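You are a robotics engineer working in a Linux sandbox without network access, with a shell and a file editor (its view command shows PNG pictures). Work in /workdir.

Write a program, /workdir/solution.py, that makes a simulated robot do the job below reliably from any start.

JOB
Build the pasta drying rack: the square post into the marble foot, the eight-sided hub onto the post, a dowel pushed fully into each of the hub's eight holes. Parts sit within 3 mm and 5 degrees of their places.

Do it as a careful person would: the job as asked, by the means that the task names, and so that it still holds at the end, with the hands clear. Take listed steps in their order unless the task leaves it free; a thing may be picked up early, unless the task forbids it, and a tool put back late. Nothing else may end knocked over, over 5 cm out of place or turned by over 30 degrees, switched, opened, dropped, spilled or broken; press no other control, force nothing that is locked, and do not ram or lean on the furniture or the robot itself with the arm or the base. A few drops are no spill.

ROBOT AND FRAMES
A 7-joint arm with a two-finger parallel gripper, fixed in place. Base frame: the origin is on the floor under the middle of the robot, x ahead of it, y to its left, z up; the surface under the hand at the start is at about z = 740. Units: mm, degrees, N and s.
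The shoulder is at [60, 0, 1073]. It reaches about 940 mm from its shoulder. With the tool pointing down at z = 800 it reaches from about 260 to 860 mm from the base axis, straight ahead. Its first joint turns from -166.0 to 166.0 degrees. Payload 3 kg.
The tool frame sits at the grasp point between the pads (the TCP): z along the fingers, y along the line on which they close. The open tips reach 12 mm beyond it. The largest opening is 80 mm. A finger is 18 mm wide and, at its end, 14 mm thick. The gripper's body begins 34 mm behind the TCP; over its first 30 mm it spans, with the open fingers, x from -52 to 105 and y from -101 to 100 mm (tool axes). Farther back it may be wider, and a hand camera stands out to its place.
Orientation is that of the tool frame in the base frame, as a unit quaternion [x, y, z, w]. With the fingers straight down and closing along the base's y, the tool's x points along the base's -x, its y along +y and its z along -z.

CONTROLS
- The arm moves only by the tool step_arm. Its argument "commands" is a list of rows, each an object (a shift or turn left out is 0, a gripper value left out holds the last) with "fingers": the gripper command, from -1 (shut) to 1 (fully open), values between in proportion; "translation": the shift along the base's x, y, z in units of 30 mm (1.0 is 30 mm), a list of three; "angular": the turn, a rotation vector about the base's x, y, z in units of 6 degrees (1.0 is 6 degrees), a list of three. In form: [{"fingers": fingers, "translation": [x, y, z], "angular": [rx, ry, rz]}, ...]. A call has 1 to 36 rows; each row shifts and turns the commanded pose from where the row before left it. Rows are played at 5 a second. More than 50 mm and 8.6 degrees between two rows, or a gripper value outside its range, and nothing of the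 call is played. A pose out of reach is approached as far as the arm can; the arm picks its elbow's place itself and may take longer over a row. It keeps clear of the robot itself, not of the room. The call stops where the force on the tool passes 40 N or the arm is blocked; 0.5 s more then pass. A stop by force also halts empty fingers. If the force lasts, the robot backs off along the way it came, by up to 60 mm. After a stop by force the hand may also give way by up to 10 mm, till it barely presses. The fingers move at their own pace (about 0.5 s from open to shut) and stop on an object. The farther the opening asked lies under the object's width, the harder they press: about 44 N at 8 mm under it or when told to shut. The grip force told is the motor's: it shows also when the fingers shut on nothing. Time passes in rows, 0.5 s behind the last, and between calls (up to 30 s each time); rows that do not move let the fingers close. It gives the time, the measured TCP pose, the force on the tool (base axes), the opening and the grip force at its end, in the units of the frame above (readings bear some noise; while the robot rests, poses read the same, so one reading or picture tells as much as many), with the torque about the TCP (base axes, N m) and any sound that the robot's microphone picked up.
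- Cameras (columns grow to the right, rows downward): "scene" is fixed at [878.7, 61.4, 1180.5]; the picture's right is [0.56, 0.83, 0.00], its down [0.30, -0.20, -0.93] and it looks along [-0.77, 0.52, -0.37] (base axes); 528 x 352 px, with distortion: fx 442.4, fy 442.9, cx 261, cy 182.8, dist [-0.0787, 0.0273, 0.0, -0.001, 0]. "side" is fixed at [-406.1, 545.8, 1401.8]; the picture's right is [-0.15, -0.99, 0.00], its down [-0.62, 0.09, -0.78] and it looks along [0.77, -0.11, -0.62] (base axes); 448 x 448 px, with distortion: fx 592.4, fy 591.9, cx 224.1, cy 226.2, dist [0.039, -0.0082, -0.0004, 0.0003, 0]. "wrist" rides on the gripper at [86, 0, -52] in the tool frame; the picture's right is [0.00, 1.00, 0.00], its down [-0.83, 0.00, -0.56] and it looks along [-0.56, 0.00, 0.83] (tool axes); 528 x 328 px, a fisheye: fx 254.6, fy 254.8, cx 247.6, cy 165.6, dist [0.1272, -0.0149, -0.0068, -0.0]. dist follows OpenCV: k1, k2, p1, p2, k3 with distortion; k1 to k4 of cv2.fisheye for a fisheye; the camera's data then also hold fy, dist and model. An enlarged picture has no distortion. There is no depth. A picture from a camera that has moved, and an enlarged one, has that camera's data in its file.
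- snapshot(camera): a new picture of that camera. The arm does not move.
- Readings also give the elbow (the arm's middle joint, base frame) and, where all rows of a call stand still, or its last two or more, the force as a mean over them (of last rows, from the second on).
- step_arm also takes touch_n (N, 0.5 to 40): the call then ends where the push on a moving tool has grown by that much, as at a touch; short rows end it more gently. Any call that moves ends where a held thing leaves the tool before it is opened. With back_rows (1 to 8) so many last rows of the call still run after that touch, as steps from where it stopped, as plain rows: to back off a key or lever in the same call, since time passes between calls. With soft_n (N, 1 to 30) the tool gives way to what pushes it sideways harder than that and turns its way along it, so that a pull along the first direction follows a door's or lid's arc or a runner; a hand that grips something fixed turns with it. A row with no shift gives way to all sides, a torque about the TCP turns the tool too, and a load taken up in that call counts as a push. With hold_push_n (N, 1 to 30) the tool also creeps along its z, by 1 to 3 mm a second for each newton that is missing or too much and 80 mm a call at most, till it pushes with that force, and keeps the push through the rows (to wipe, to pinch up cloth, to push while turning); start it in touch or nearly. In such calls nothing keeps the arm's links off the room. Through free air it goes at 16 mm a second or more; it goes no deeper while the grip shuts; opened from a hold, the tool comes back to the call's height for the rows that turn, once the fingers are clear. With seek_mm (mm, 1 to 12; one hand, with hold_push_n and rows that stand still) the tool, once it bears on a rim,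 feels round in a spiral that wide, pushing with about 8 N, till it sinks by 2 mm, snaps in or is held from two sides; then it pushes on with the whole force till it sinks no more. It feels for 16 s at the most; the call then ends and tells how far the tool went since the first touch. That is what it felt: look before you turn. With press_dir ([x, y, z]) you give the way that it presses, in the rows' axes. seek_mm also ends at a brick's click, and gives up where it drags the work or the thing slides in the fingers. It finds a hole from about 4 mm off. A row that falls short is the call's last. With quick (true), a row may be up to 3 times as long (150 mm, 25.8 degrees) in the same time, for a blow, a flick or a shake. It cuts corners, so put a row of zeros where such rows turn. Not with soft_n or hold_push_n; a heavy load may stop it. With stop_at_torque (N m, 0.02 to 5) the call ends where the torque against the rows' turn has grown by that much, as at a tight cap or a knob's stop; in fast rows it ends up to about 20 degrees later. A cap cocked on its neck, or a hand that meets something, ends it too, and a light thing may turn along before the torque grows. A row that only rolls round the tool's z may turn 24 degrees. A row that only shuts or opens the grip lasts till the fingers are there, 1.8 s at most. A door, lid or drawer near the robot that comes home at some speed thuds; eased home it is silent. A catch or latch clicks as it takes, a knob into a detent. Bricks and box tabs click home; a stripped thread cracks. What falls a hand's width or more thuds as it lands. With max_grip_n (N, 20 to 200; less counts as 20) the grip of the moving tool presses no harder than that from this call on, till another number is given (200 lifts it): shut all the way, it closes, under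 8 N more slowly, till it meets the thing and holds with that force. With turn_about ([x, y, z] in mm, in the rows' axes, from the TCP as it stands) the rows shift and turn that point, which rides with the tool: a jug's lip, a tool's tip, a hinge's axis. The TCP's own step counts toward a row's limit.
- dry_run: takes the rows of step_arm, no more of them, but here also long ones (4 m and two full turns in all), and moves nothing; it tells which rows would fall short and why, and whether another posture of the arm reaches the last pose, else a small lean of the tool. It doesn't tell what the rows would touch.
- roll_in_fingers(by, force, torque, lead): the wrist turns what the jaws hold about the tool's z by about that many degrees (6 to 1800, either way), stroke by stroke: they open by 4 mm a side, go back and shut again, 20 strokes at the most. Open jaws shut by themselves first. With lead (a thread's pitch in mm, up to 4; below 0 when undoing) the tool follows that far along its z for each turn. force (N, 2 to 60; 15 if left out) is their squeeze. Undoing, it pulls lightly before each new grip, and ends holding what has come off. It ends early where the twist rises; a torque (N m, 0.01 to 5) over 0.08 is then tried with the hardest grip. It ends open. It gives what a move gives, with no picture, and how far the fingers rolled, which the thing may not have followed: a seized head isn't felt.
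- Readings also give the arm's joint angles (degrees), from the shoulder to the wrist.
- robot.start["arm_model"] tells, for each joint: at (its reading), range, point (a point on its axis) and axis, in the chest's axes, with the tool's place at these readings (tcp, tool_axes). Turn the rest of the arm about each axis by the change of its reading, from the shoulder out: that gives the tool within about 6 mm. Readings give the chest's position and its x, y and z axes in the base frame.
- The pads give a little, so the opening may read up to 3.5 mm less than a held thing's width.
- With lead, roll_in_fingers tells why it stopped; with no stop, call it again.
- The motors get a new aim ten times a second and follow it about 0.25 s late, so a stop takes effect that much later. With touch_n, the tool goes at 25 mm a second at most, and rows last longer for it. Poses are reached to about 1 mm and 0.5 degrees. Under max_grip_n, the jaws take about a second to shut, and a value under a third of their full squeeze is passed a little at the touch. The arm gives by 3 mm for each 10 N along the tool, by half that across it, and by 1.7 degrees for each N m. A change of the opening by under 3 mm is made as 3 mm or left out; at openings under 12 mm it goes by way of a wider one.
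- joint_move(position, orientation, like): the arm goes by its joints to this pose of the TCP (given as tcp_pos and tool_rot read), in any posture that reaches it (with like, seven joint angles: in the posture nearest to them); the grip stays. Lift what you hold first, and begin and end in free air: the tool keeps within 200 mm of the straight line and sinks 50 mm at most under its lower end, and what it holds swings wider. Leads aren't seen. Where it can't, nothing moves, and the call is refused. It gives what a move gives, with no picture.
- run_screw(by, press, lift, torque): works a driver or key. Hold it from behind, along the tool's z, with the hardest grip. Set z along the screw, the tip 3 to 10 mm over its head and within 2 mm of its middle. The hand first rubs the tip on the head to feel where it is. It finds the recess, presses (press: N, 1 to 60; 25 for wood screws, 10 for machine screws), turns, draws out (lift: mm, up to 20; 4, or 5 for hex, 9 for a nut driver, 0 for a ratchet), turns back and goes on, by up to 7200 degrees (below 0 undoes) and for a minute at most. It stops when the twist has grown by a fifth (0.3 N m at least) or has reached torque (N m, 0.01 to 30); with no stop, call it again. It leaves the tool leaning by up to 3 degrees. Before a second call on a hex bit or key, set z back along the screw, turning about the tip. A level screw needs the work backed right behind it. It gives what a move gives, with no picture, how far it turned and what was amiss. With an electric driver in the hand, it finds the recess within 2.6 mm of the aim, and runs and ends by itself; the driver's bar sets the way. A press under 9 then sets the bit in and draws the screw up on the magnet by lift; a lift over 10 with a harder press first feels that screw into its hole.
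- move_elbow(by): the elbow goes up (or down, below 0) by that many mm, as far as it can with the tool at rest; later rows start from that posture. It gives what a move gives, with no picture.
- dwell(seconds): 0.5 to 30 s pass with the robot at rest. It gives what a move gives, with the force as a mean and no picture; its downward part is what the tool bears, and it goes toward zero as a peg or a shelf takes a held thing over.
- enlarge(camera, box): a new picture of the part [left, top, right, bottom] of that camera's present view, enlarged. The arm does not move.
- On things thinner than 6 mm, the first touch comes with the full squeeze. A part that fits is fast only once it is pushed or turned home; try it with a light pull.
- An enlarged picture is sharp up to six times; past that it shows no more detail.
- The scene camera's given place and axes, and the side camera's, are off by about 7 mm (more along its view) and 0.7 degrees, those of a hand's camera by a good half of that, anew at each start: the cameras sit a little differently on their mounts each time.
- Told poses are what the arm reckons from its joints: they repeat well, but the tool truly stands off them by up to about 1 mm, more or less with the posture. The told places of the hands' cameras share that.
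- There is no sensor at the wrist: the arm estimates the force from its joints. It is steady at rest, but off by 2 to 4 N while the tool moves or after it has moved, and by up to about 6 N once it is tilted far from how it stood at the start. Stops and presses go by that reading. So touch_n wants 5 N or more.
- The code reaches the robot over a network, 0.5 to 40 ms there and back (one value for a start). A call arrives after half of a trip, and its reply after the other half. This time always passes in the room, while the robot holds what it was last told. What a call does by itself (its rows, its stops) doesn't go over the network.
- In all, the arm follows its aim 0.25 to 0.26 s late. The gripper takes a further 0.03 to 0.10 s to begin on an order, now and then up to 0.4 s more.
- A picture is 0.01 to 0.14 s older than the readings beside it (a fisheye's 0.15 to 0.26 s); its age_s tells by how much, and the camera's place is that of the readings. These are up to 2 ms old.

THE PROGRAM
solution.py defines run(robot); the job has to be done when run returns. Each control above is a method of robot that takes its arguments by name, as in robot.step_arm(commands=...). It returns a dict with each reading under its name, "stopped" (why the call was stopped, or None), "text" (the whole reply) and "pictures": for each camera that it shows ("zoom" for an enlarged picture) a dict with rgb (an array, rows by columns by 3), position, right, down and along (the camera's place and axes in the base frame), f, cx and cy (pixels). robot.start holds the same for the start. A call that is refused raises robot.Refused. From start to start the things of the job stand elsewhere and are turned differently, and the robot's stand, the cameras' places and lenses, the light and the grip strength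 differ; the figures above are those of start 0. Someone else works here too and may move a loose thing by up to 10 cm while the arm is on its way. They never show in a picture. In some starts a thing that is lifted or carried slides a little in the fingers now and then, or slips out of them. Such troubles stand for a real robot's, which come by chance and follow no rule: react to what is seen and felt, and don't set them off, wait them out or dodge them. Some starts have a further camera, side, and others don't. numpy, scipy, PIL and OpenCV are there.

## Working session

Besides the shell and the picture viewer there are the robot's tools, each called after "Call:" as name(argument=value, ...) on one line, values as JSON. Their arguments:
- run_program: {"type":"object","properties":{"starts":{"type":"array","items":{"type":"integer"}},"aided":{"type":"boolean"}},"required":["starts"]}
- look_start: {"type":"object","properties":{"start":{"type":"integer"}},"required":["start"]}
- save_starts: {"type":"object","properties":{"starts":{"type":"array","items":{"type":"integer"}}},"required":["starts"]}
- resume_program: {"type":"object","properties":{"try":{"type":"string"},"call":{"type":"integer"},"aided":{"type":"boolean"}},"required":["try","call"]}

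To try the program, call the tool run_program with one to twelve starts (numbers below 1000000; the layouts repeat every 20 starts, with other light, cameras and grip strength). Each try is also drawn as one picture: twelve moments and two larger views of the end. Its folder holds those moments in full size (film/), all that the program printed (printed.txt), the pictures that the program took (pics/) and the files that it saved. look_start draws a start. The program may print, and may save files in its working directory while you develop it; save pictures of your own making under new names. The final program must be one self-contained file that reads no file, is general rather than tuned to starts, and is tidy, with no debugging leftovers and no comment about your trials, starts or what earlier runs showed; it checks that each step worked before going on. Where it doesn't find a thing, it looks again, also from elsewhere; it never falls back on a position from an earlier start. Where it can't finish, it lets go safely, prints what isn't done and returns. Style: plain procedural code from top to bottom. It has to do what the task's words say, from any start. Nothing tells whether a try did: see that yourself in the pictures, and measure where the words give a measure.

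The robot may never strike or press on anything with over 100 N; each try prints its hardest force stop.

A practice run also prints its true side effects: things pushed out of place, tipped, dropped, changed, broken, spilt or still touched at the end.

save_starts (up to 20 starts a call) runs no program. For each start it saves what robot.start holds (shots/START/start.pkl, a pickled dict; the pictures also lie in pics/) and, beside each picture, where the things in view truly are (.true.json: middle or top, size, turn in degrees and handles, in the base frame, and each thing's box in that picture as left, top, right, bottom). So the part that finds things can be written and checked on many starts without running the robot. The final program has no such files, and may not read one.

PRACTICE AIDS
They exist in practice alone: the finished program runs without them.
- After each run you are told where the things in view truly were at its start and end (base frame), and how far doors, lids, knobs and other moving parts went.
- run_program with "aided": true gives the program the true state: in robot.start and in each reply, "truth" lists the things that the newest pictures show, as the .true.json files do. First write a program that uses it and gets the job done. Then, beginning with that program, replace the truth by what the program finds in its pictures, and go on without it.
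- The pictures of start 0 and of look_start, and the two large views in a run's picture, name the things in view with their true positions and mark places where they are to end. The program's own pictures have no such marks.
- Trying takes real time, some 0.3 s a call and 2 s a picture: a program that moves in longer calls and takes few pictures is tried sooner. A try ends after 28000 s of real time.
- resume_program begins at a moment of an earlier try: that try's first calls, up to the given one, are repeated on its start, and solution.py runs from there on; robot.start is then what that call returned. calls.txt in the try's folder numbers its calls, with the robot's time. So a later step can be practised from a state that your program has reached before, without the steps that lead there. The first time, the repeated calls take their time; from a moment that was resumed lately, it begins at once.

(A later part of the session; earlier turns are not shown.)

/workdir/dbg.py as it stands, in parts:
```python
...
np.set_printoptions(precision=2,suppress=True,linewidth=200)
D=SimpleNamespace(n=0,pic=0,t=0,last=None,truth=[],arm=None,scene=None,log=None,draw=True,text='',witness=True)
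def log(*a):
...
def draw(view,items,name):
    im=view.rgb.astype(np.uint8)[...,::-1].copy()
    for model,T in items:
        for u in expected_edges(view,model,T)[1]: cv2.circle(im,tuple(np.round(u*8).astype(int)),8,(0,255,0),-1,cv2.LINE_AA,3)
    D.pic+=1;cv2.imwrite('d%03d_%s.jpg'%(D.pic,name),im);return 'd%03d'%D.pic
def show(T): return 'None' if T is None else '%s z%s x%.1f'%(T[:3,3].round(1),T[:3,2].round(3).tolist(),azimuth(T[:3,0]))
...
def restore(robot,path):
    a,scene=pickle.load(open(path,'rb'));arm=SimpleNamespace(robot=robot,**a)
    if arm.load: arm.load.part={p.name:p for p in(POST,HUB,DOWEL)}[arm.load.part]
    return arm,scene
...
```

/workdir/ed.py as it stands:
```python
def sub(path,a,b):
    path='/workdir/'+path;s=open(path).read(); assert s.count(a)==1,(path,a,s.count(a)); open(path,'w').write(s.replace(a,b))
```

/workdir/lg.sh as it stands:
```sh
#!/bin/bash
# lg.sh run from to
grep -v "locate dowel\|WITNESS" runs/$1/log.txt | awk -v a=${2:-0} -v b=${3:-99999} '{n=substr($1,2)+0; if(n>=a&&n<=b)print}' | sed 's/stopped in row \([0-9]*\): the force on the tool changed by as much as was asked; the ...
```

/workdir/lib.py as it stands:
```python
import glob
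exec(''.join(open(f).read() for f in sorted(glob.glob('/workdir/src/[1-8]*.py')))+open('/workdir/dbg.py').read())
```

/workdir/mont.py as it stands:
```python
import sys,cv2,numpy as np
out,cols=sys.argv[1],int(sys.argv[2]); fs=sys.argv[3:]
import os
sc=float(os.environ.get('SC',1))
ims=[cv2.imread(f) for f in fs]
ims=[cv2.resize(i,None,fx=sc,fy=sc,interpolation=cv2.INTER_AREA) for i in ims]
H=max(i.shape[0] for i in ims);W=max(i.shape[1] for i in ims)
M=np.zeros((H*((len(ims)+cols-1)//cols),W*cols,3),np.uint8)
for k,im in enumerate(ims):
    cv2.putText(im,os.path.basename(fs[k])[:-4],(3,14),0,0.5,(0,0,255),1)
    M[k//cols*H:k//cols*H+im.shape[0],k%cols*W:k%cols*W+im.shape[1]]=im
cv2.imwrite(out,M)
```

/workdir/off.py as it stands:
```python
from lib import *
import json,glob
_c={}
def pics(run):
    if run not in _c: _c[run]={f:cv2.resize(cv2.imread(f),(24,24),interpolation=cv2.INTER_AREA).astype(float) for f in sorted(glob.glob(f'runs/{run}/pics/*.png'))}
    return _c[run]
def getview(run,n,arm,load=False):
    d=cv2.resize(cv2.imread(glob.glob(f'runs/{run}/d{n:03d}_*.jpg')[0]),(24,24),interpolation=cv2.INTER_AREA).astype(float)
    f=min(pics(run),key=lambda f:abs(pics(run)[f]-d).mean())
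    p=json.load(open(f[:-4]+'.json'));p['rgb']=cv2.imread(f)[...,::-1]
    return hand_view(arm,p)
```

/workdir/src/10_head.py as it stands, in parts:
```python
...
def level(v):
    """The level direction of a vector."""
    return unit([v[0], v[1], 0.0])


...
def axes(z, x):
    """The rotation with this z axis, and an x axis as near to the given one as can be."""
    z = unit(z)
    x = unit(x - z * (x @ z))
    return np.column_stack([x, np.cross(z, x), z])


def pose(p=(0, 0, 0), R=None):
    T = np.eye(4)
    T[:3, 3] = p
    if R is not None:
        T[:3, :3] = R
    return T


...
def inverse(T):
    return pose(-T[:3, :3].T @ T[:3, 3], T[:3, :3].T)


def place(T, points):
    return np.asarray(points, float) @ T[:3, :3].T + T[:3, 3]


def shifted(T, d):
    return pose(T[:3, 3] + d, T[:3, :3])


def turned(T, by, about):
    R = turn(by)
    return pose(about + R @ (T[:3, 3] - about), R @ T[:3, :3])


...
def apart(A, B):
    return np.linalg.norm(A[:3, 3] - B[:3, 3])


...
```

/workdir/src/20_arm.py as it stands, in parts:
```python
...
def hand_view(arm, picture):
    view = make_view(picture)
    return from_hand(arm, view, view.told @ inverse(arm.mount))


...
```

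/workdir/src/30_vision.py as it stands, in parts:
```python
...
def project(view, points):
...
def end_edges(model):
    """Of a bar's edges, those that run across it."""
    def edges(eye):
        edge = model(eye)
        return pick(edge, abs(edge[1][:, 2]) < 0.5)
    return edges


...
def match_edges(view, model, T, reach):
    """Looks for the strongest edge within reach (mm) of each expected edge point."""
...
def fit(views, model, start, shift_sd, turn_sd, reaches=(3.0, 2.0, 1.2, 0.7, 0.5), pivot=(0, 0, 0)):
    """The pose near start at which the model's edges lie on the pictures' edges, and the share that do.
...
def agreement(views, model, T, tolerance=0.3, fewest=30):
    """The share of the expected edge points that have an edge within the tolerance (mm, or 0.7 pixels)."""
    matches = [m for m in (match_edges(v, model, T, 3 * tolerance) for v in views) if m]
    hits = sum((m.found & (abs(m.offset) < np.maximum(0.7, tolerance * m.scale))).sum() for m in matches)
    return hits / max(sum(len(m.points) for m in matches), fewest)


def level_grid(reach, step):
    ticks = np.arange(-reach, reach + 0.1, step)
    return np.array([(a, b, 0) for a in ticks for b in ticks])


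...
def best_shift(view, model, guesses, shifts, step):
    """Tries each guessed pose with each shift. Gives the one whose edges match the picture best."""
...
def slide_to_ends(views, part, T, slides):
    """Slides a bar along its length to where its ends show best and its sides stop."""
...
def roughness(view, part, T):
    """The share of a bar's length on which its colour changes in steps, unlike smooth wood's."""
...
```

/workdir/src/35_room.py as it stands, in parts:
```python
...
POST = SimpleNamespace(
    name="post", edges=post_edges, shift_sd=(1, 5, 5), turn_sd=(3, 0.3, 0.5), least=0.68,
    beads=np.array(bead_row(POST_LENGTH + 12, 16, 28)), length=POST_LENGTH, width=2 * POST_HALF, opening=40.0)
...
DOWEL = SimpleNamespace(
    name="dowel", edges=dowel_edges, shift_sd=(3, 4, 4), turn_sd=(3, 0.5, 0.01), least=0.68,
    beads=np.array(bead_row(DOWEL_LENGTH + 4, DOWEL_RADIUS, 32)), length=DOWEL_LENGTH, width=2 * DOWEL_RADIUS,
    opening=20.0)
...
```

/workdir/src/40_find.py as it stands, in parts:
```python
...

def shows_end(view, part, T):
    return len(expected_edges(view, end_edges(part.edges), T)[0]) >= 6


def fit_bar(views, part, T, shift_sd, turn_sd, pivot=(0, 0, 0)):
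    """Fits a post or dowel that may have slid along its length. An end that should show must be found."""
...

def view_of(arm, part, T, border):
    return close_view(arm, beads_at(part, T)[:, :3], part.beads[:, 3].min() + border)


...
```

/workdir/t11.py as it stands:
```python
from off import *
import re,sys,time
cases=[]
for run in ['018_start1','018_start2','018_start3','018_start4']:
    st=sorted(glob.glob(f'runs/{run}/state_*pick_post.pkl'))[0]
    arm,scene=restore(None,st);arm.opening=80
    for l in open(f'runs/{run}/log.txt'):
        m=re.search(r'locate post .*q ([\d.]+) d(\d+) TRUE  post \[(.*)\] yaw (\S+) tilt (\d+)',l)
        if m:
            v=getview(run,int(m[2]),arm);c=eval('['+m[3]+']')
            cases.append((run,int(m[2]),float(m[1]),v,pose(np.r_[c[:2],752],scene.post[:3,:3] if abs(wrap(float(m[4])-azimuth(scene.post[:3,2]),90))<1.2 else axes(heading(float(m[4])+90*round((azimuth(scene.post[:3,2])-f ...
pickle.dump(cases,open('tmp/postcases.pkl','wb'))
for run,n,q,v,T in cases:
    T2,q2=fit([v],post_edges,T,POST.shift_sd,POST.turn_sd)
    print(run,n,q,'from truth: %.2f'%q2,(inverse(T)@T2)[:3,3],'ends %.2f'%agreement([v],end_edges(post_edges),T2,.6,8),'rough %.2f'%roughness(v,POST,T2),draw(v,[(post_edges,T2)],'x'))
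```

View /workdir/tmp/m.png

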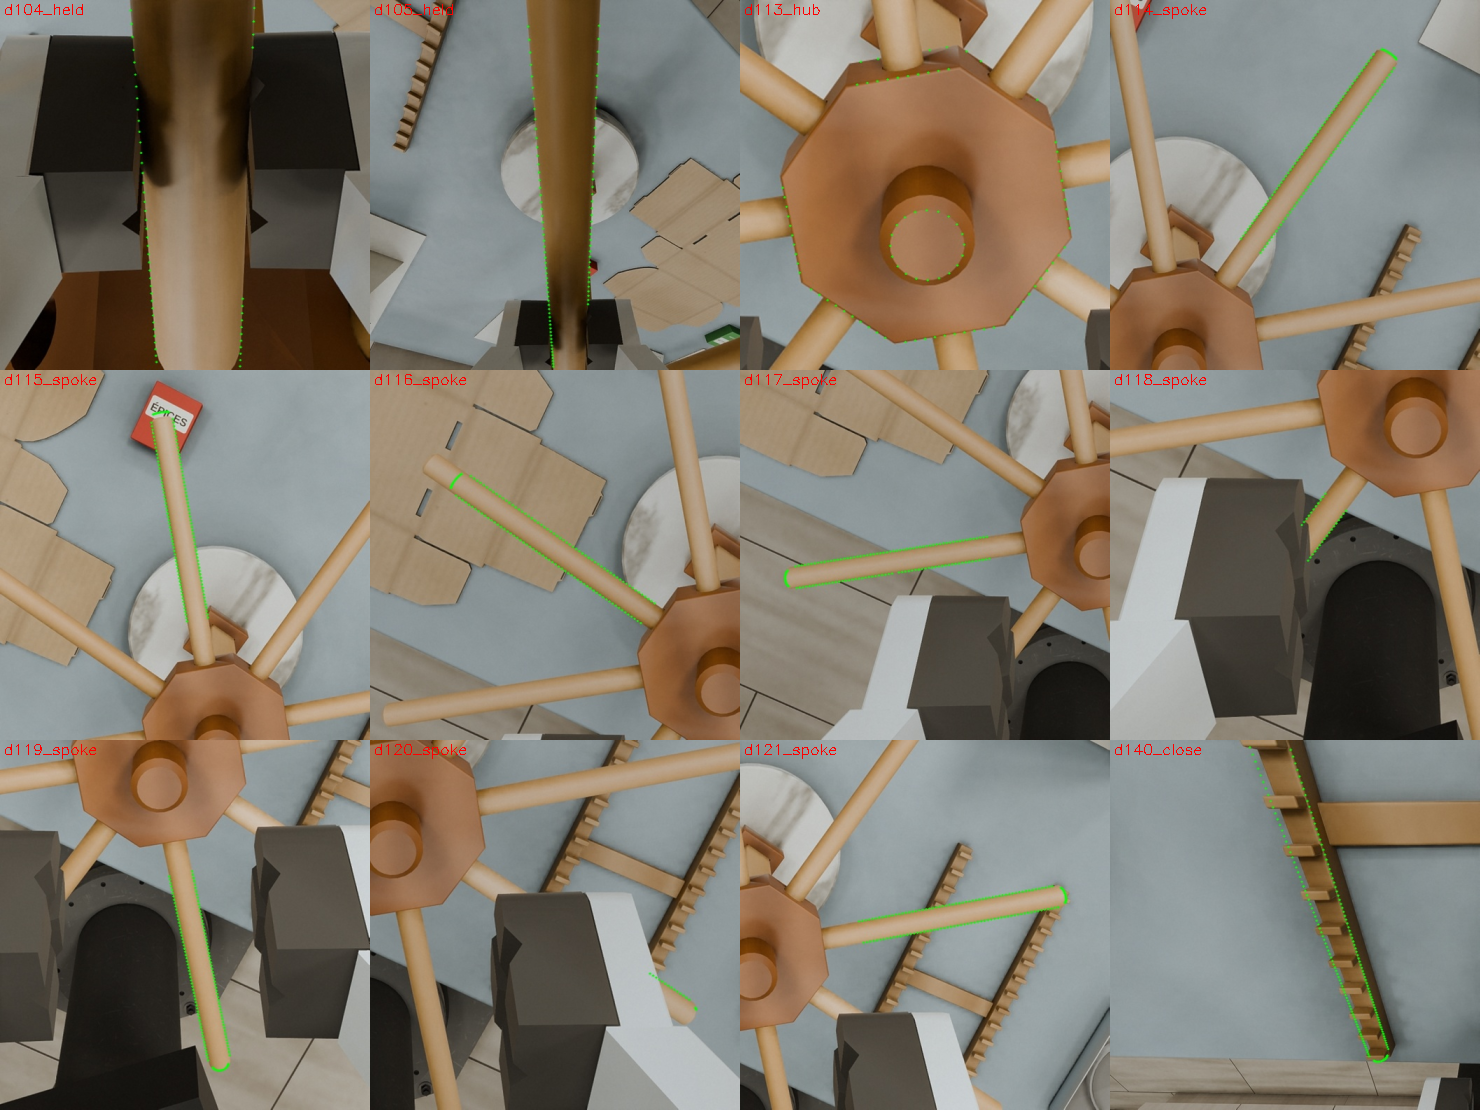

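```bash
cd /workdir && rm -rf tmp/w && python3 - <<'E'
from ed import sub
sub('dbg.py',"cv2.imwrite('d%03d_%s.jpg'%(D.pic,name),im)","cv2.imwrite(D.dir+'d%03d_%s.jpg'%(D.pic,name),im)")
sub('dbg.py',"text='',witness=True)","text='',witness=False,dir='')")
E
echo "D.dir='tmp/o/'" >> lib.py; mkdir -p tmp/o; rm -f tmp/o/*; python3 t11.py && SC=0.7 python3 mont.py tmp/m.png 4 tmp/o/d*.jpg
```

```text
018_start1 9 0.62 from truth: 0.43 [-0.97 -0.07  1.72] ends 0.75 rough 0.00 d001
018_start1 14 0.96 from truth: 0.93 [-0.22  0.53  2.1 ] ends 1.00 rough 0.00 d002
018_start2 9 0.39 from truth: 0.35 [-0.72  0.59  0.48] ends 0.58 rough 0.00 d003
018_start2 14 0.96 from truth: 0.44 [ 0.36 -0.78  1.23] ends 0.62 rough 0.00 d004
018_start2 31 0.68 from truth: 0.40 [-0.61  0.69  0.38] ends 0.67 rough 0.00 d005
018_start3 10 0.99 from truth: 0.30 [ 0.23  0.59 -1.15] ends 0.71 rough 0.00 d006
018_start3 28 0.65 from truth: 0.47 [-0.81  0.34 -1.63] ends 0.69 rough 0.00 d007
018_start3 33 0.97 from truth: 0.73 [ 0.04  0.21 -0.32] ends 0.88 rough 0.00 d008
018_start4 10 0.97 from truth: 0.25 [ 0.72  0.19 -1.12] ends 0.50 rough 0.00 d009
018_start4 33 0.91 from truth: 0.91 [-0.37 -0.81 -0.97] ends 0.75 rough 0.00 d010
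```

View /workdir/tmp/m.png

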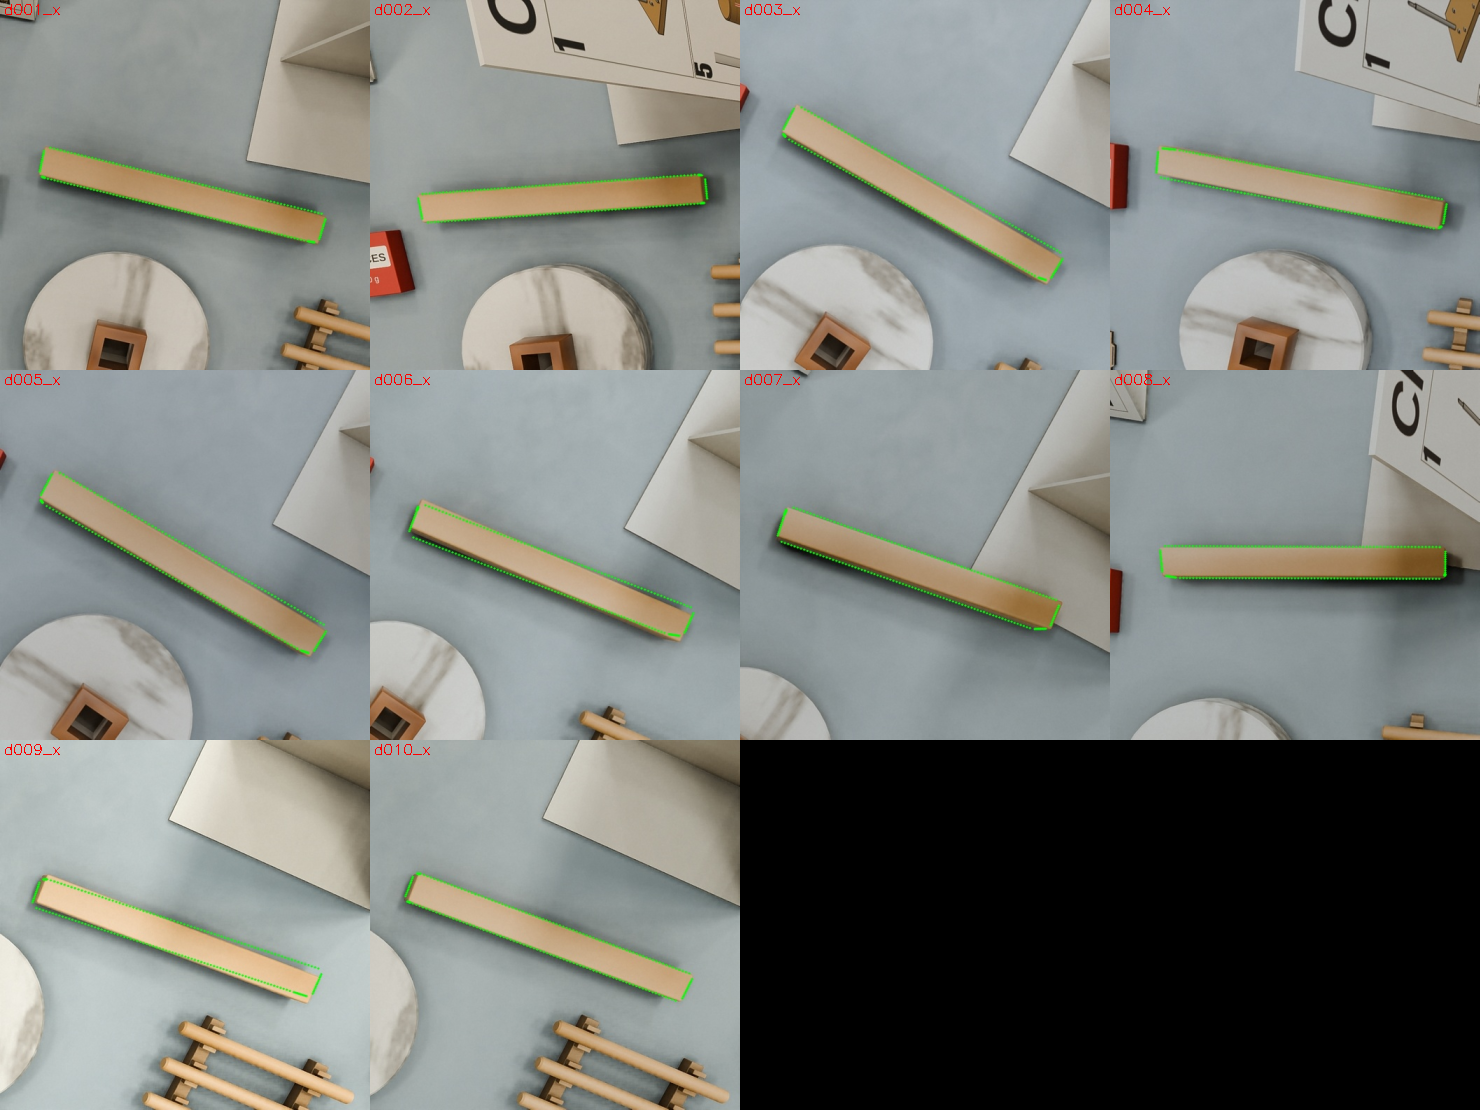

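```bash
cd /workdir && python3 - <<'E'
s=open('src/40_find.py').read()
a=s.index('def shows_end');b=s.index('def view_of')
new='''def fit_bar(views, part, T, shift_sd, turn_sd, slides, pivot=(0, 0, 0)):
    """Fits a post or dowel. Gives its pose, the share of its edges seen, and whether an end was made out.

    Only by an end that was made out is it slid along its length, and only within the range of slides.
    """
    fixed = np.broadcast_to(shift_sd, 3) * [1, 1, 0.005]
    T, _ = fit(views, part.edges, T, fixed, turn_sd, (3.0, 3.0, 2.0, 1.0), pivot)
    slid = slide_to_ends(views, part, T, np.arange(slides[0], slides[1] + 0.1, 1.0))
    slid, quality = fit(views, part.edges, slid, shift_sd, turn_sd, (1.5, 1.0, 0.7, 0.5), pivot)
    if max(agreement([view], end_edges(part.edges), slid, 0.6, 10) for view in views) > 0.45:
        return slid, quality, True
    return *fit(views, part.edges, T, fixed, turn_sd, (0.7, 0.5), pivot), False


def fit_lying_bar(view, part, guess, slack):
    """Fits a bar that lies within slack (mm) of the guess. Gives its pose and how well it matches."""
    guesses = [turned(guess, Z * angle, guess[:3, 3]) for angle in np.arange(-4, 4.1, 0.8)]
    T = best_shift(view, part.edges, guesses, np.arange(-slack, slack + 0.1)[:, None] * level(guess[:3, 1]), 1.0)
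    T, quality, end_seen = fit_bar([view], part, T, part.shift_sd, part.turn_sd, (-24, 24))
    return T, quality * (end_seen and roughness(view, part, T) < 0.1)


def locate(view, part, guess, slack):
    """The part's pose, within slack (mm) of the guess, or None if the picture doesn't show it there."""
    if view is None:
        return None
    if part is POST or part is DOWEL:
        T, quality = fit_lying_bar(view, part, guess, slack)
    else:
        guesses = [turned(guess, Z * angle, guess[:3, 3]) for angle in (0, -2, 2)]
        T = best_shift(view, part.edges, guesses, level_grid(slack, 1.5), 1.5)
        T, quality = fit([view], part.edges, T, part.shift_sd, part.turn_sd)
    return T if quality > part.least else None


'''
open('src/40_find.py','w').write(s[:a]+new+s[b:])
E
cat > t12.py <<'E'
from off import *
import time
cases=pickle.load(open('tmp/postcases.pkl','rb'));rng=np.random.default_rng(0)
for run,n,q,v,T in cases:
    ref,q0=fit_lying_bar(v,POST,T,8);out=[];t=time.time()
    for k in range(8):
        g=turned(shifted(pose(np.r_[ref[:2,3],752],axes(level(ref[:3,2]),Z)),ref[:3,1]*rng.uniform(-7,7)+level(ref[:3,2])*rng.uniform(-15,15)),Z*rng.uniform(-2.5,2.5),ref[:3,3])
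        R,qq=fit_lying_bar(v,POST,g,10);out.append('%.2f/%.1f'%(qq,apart(R,ref)))
    print(run,n,q,'%.2f'%q0,(ref-T)[:3,3],*out,'%.2fs'%((time.time()-t)/8),draw(v,[(post_edges,ref)],'x'))
E
rm tmp/o/*; python3 t12.py
```

```text
018_start1 9 0.62 0.62 [-0.85  1.56 -0.83] 0.51/0.6 0.62/0.2 0.62/0.2 0.62/0.0 0.62/0.0 0.62/0.2 0.62/0.0 0.62/0.3 0.09s d001
018_start1 14 0.96 0.91 [-1.84  2.87 -1.54] 0.89/0.9 0.91/0.2 0.91/0.1 0.92/1.6 0.90/0.2 0.95/1.3 0.92/1.4 0.91/1.2 0.09s d002
018_start2 9 0.39 0.63 [-1.   -0.28 -0.86] 0.63/0.2 0.64/0.1 0.63/0.2 0.62/0.3 0.62/0.2 0.63/0.1 0.63/0.2 0.64/0.1 0.08s d003
018_start2 14 0.96 0.97 [-0.79  0.95  0.18] 0.97/0.1 0.96/0.4 0.96/0.1 0.96/0.3 0.97/0.2 0.96/0.1 0.96/0.1 0.96/0.2 0.09s d004
018_start2 31 0.68 0.70 [-0.54 -0.04 -1.  ] 0.68/0.1 0.70/0.0 0.70/0.1 0.69/0.1 0.69/0.1 0.69/0.1 0.69/0.1 0.69/0.1 0.09s d005
018_start3 10 0.99 0.99 [ 0.61 -0.64  0.35] 0.99/0.1 0.99/0.1 0.99/0.1 0.98/0.1 0.99/0.0 0.99/0.1 0.99/0.0 0.99/0.1 0.09s d006
018_start3 28 0.65 0.54 [ 1.09 -1.24 -0.36] 0.54/0.0 0.89/2.3 0.75/3.1 0.56/1.4 0.54/0.1 0.67/1.5 0.54/0.0 0.52/1.1 0.11s d007
018_start3 33 0.97 0.98 [ 0.26 -0.15 -0.16] 0.98/0.1 0.97/0.0 0.97/0.1 0.97/0.0 0.97/0.1 0.97/0.1 0.97/0.2 0.97/0.1 0.09s d008
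018_start4 10 0.97 0.91 [ 1.45 -2.14 -1.01] 0.91/0.4 0.91/0.1 0.90/2.4 0.91/0.4 0.91/0.3 0.92/0.1 0.91/0.5 0.90/2.5 0.09s d009
018_start4 33 0.91 0.89 [ 2.74 -3.55 -0.18] 0.87/2.6 0.84/2.4 0.83/2.4 0.90/1.6 0.88/2.7 0.90/1.0 0.87/2.6 0.90/1.8 0.08s d010
```

```bash
cd /workdir && python3 - <<'E'
from off import *
cases=pickle.load(open('tmp/postcases.pkl','rb'));ims=[]
for i in (0,2,4,6):
    run,n,q,v,T=cases[i];ref,q0=fit_lying_bar(v,POST,T,8)
    print(place(inverse(ref),v.camera[:3,3]))
    im=cv2.resize(v.rgb.astype(np.uint8)[...,::-1],None,fx=5,fy=5,interpolation=cv2.INTER_CUBIC)
    m=match_edges(v,post_edges,ref,.9)
    for p,n_,o,f in zip(m.pixels,m.normals,m.offset,m.found):
        u=p-o*n_;cv2.circle(im,tuple(np.round((u+.5)*5-.5).astype(int)),2,(0,255,0) if f and abs(o)<.7 else (0,0,255),-1)
    c=(project(v,ref[:3,3])*5).astype(int);ims.append(im[c[1]-220:c[1]+220,c[0]-370:c[0]+370])
cv2.imwrite('tmp/m.png',np.vstack([np.hstack(ims[:2]),np.hstack(ims[2:])]))
E
```

```text
[454.02 -23.74  48.35]
[466.63 -37.78  56.1 ]
[467.37 -37.47  56.27]
[457.87 -96.89 126.26]
```

View /workdir/tmp/m.png

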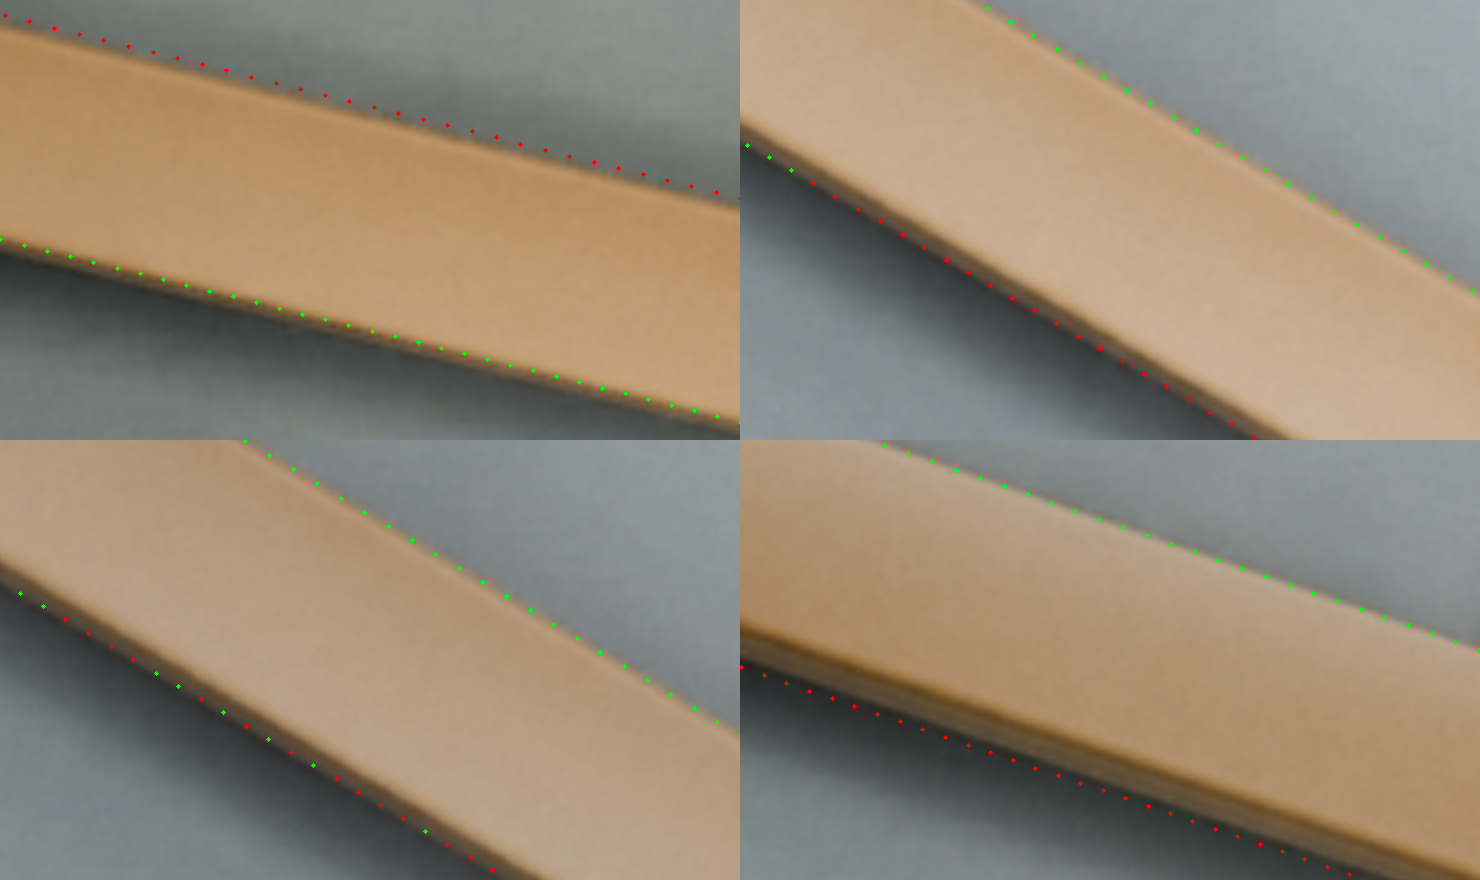

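```bash
cd /workdir && ./lg.sh 018_start2 55 110 | grep -v jump | cut -c1-200 | head -12; ls runs/018_start2/pics | grep png | sed -n 30,42p | tr '\n' ' '; sed -n 64,70p runs/018_start2/calls.txt; ls runs/018_start2/state*; python3 - <<'E'
import json,glob
for f in sorted(glob.glob('/workdir/runs/018_start2/pics/*.json'))[28:48]:
    if 'true' in f: continue
    p=json.load(open(f));print(f[-22:],[round(x) for x in p['position']])
E
```

```text
[63 74s] == pick_post cpu 5
[63 74s]   plan grip [392.  729.3 761. ] z[-0.08, 0.166, -0.983] x-47.5 held [-14.8   0.   11.6] z[-0.985, 0.0, 0.174] x180.0 q [ 64.  45.   3.  90.   9.  39. -73.] merit 20
[69 89s] !! TROUBLE the post isn't where it was ['build', 'pick_post', 'close_in']
[69 89s] == survey cpu 6
[75 100s]   locate foot [275.9 651.7 737.5] z[-0.001, -0.002, 1.0] x36.7 moved [ 0.7 -0.6  1.7] q 0.78 d030 TRUE  foot [277.0, 652.0, 767.0] yaw 37.0 tilt 0
[78 102s]   locate post [381.4 741.  750.9] z[-0.668, 0.744, -0.001] x-141.8 moved [ 0.4  0.3 -1. ] q 0.68 d031 TRUE  post [382.0, 741.0, 752.0] yaw -46.0 tilt 90
[80 102s]   locate hub [101.  591.7 738.9] z[0.004, 0.0, 1.0] x20.3 moved [ 0.2  0.1 -0.2] q 0.99 d032 TRUE d hub [103.0, 591.0, 779.0] yaw 20.0 tilt 0
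[99 111s] == pick_post cpu 10
[99 111s]   plan grip [381.9 738.6 762.7] z[-0.039, 0.197, -0.98] x-47.0 held [ 0.  0. 12.] z[-0.985, 0.0, 0.174] x180.0 q [ 65.  45.   3.  91.   8.  35. -71.] merit 21
[107 130s]   close_in [380.3 743.7 751. ] z[-0.668, 0.744, 0.004] x-130.4 moved [-1.1  2.7  0.1] q 0.90 d047 d048 TRUE  post [382.0, 741.0, 752.0] yaw -46.0 tilt 90
062_zoom.png 063_zoom.png 064_zoom.png 065_zoom.png 066_zoom.png 071_wrist.png 072_zoom.png 073_zoom.png 074_zoom.png 083_zoom.png 090_wrist.png 091_zoom.png 093_wrist.png 64 77.4 s step_arm
65 79.7 s step_arm
66 83.2 s joint_move
67 85.7 s step_arm
68 88.8 s step_arm
69 88.8 s enlarge
70 91.5 s step_arm
runs/018_start2/state_0000_survey.pkl
runs/018_start2/state_0063_pick_post.pkl
runs/018_start2/state_0069_survey.pkl
runs/018_start2/state_0099_pick_post.pkl
runs/018_start2/state_0117_stand_post.pkl
runs/018_start2/state_0138_pick_hub.pkl
runs/018_start2/state_0152_mount_hub.pkl
runs/018_start2/state_0175_pick_dowel.pkl
runs/018_start2/state_0191_insert_dowel.pkl
runs/018_start2/state_0218_pick_dowel.pkl
runs/018_start2/state_0234_insert_dowel.pkl
runs/018_start2/state_0260_pick_dowel.pkl
runs/018_start2/state_0276_insert_dowel.pkl
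runs/018_start2/state_0320_pick_dowel.pkl
runs/018_start2/state_0336_insert_dowel.pkl
runs/018_start2/state_0362_pick_dowel.pkl
runs/018_start2/state_0378_insert_dowel.pkl
runs/018_start2/state_0418_pick_dowel.pkl
runs/018_start2/state_0434_insert_dowel.pkl
runs/018_start2/state_0459_pick_dowel.pkl
runs/018_start2/state_0475_insert_dowel.pkl
runs/018_start2/state_0500_pick_dowel.pkl
runs/018_start2/state_0516_insert_dowel.pkl
runs/018_start2/state_0541_inspect_rack.pkl
runs/018_start2/state_0553_let_go.pkl
rt2/pics/061_zoom.json [309, 751, 1213]
rt2/pics/062_zoom.json [309, 751, 1213]
rt2/pics/063_zoom.json [309, 751, 1213]
rt2/pics/064_zoom.json [309, 751, 1213]
rt2/pics/065_zoom.json [309, 751, 1213]
rt2/pics/066_zoom.json [309, 751, 1213]
t2/pics/071_wrist.json [530, 638, 1212]
rt2/pics/072_zoom.json [530, 638, 1212]
rt2/pics/073_zoom.json [530, 638, 1212]
rt2/pics/074_zoom.json [530, 638, 1212]
rt2/pics/083_zoom.json [396, 599, 867]
t2/pics/090_wrist.json [328, 809, 1212]
rt2/pics/091_zoom.json [328, 809, 1212]
t2/pics/093_wrist.json [307, 751, 1213]
rt2/pics/094_zoom.json [307, 751, 1213]
t2/pics/095_wrist.json [307, 751, 1213]
rt2/pics/096_zoom.json [307, 751, 1213]
t2/pics/097_wrist.json [307, 751, 1213]
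rt2/pics/098_zoom.json [307, 751, 1213]
rt2/pics/099_zoom.json [307, 751, 1213]
```

```bash
cd /workdir && cat >> off.py <<'E'
def picview(run,name,arm):
    f=f'runs/{run}/pics/{name}.png';p=json.load(open(f[:-4]+'.json'));p['rgb']=cv2.imread(f)[...,::-1]
    return hand_view(arm,p)
E
rm -f tmp/o/*; python3 - <<'E'
from off import *
arm,scene=restore(None,'runs/018_start2/state_0063_pick_post.pkl');arm.opening=40
v=picview('018_start2','083_zoom',arm)
draw(v,[(post_edges,scene.post)],'prior')
T,q=fit_lying_bar(v,POST,scene.post,10);print(q,(T-scene.post)[:3,3],place(inverse(T),v.camera[:3,3]),roughness(v,POST,T));draw(v,[(post_edges,T)],'fit')
for n in (47,48): draw(getview('018_start2',n,arm),[],'ok')
E
python3 mont.py tmp/m.png 2 tmp/o/*
```

```text
0.0 [ 0.39  0.34 -1.02] [ 115.93  -89.31 -122.36] 0.0
```

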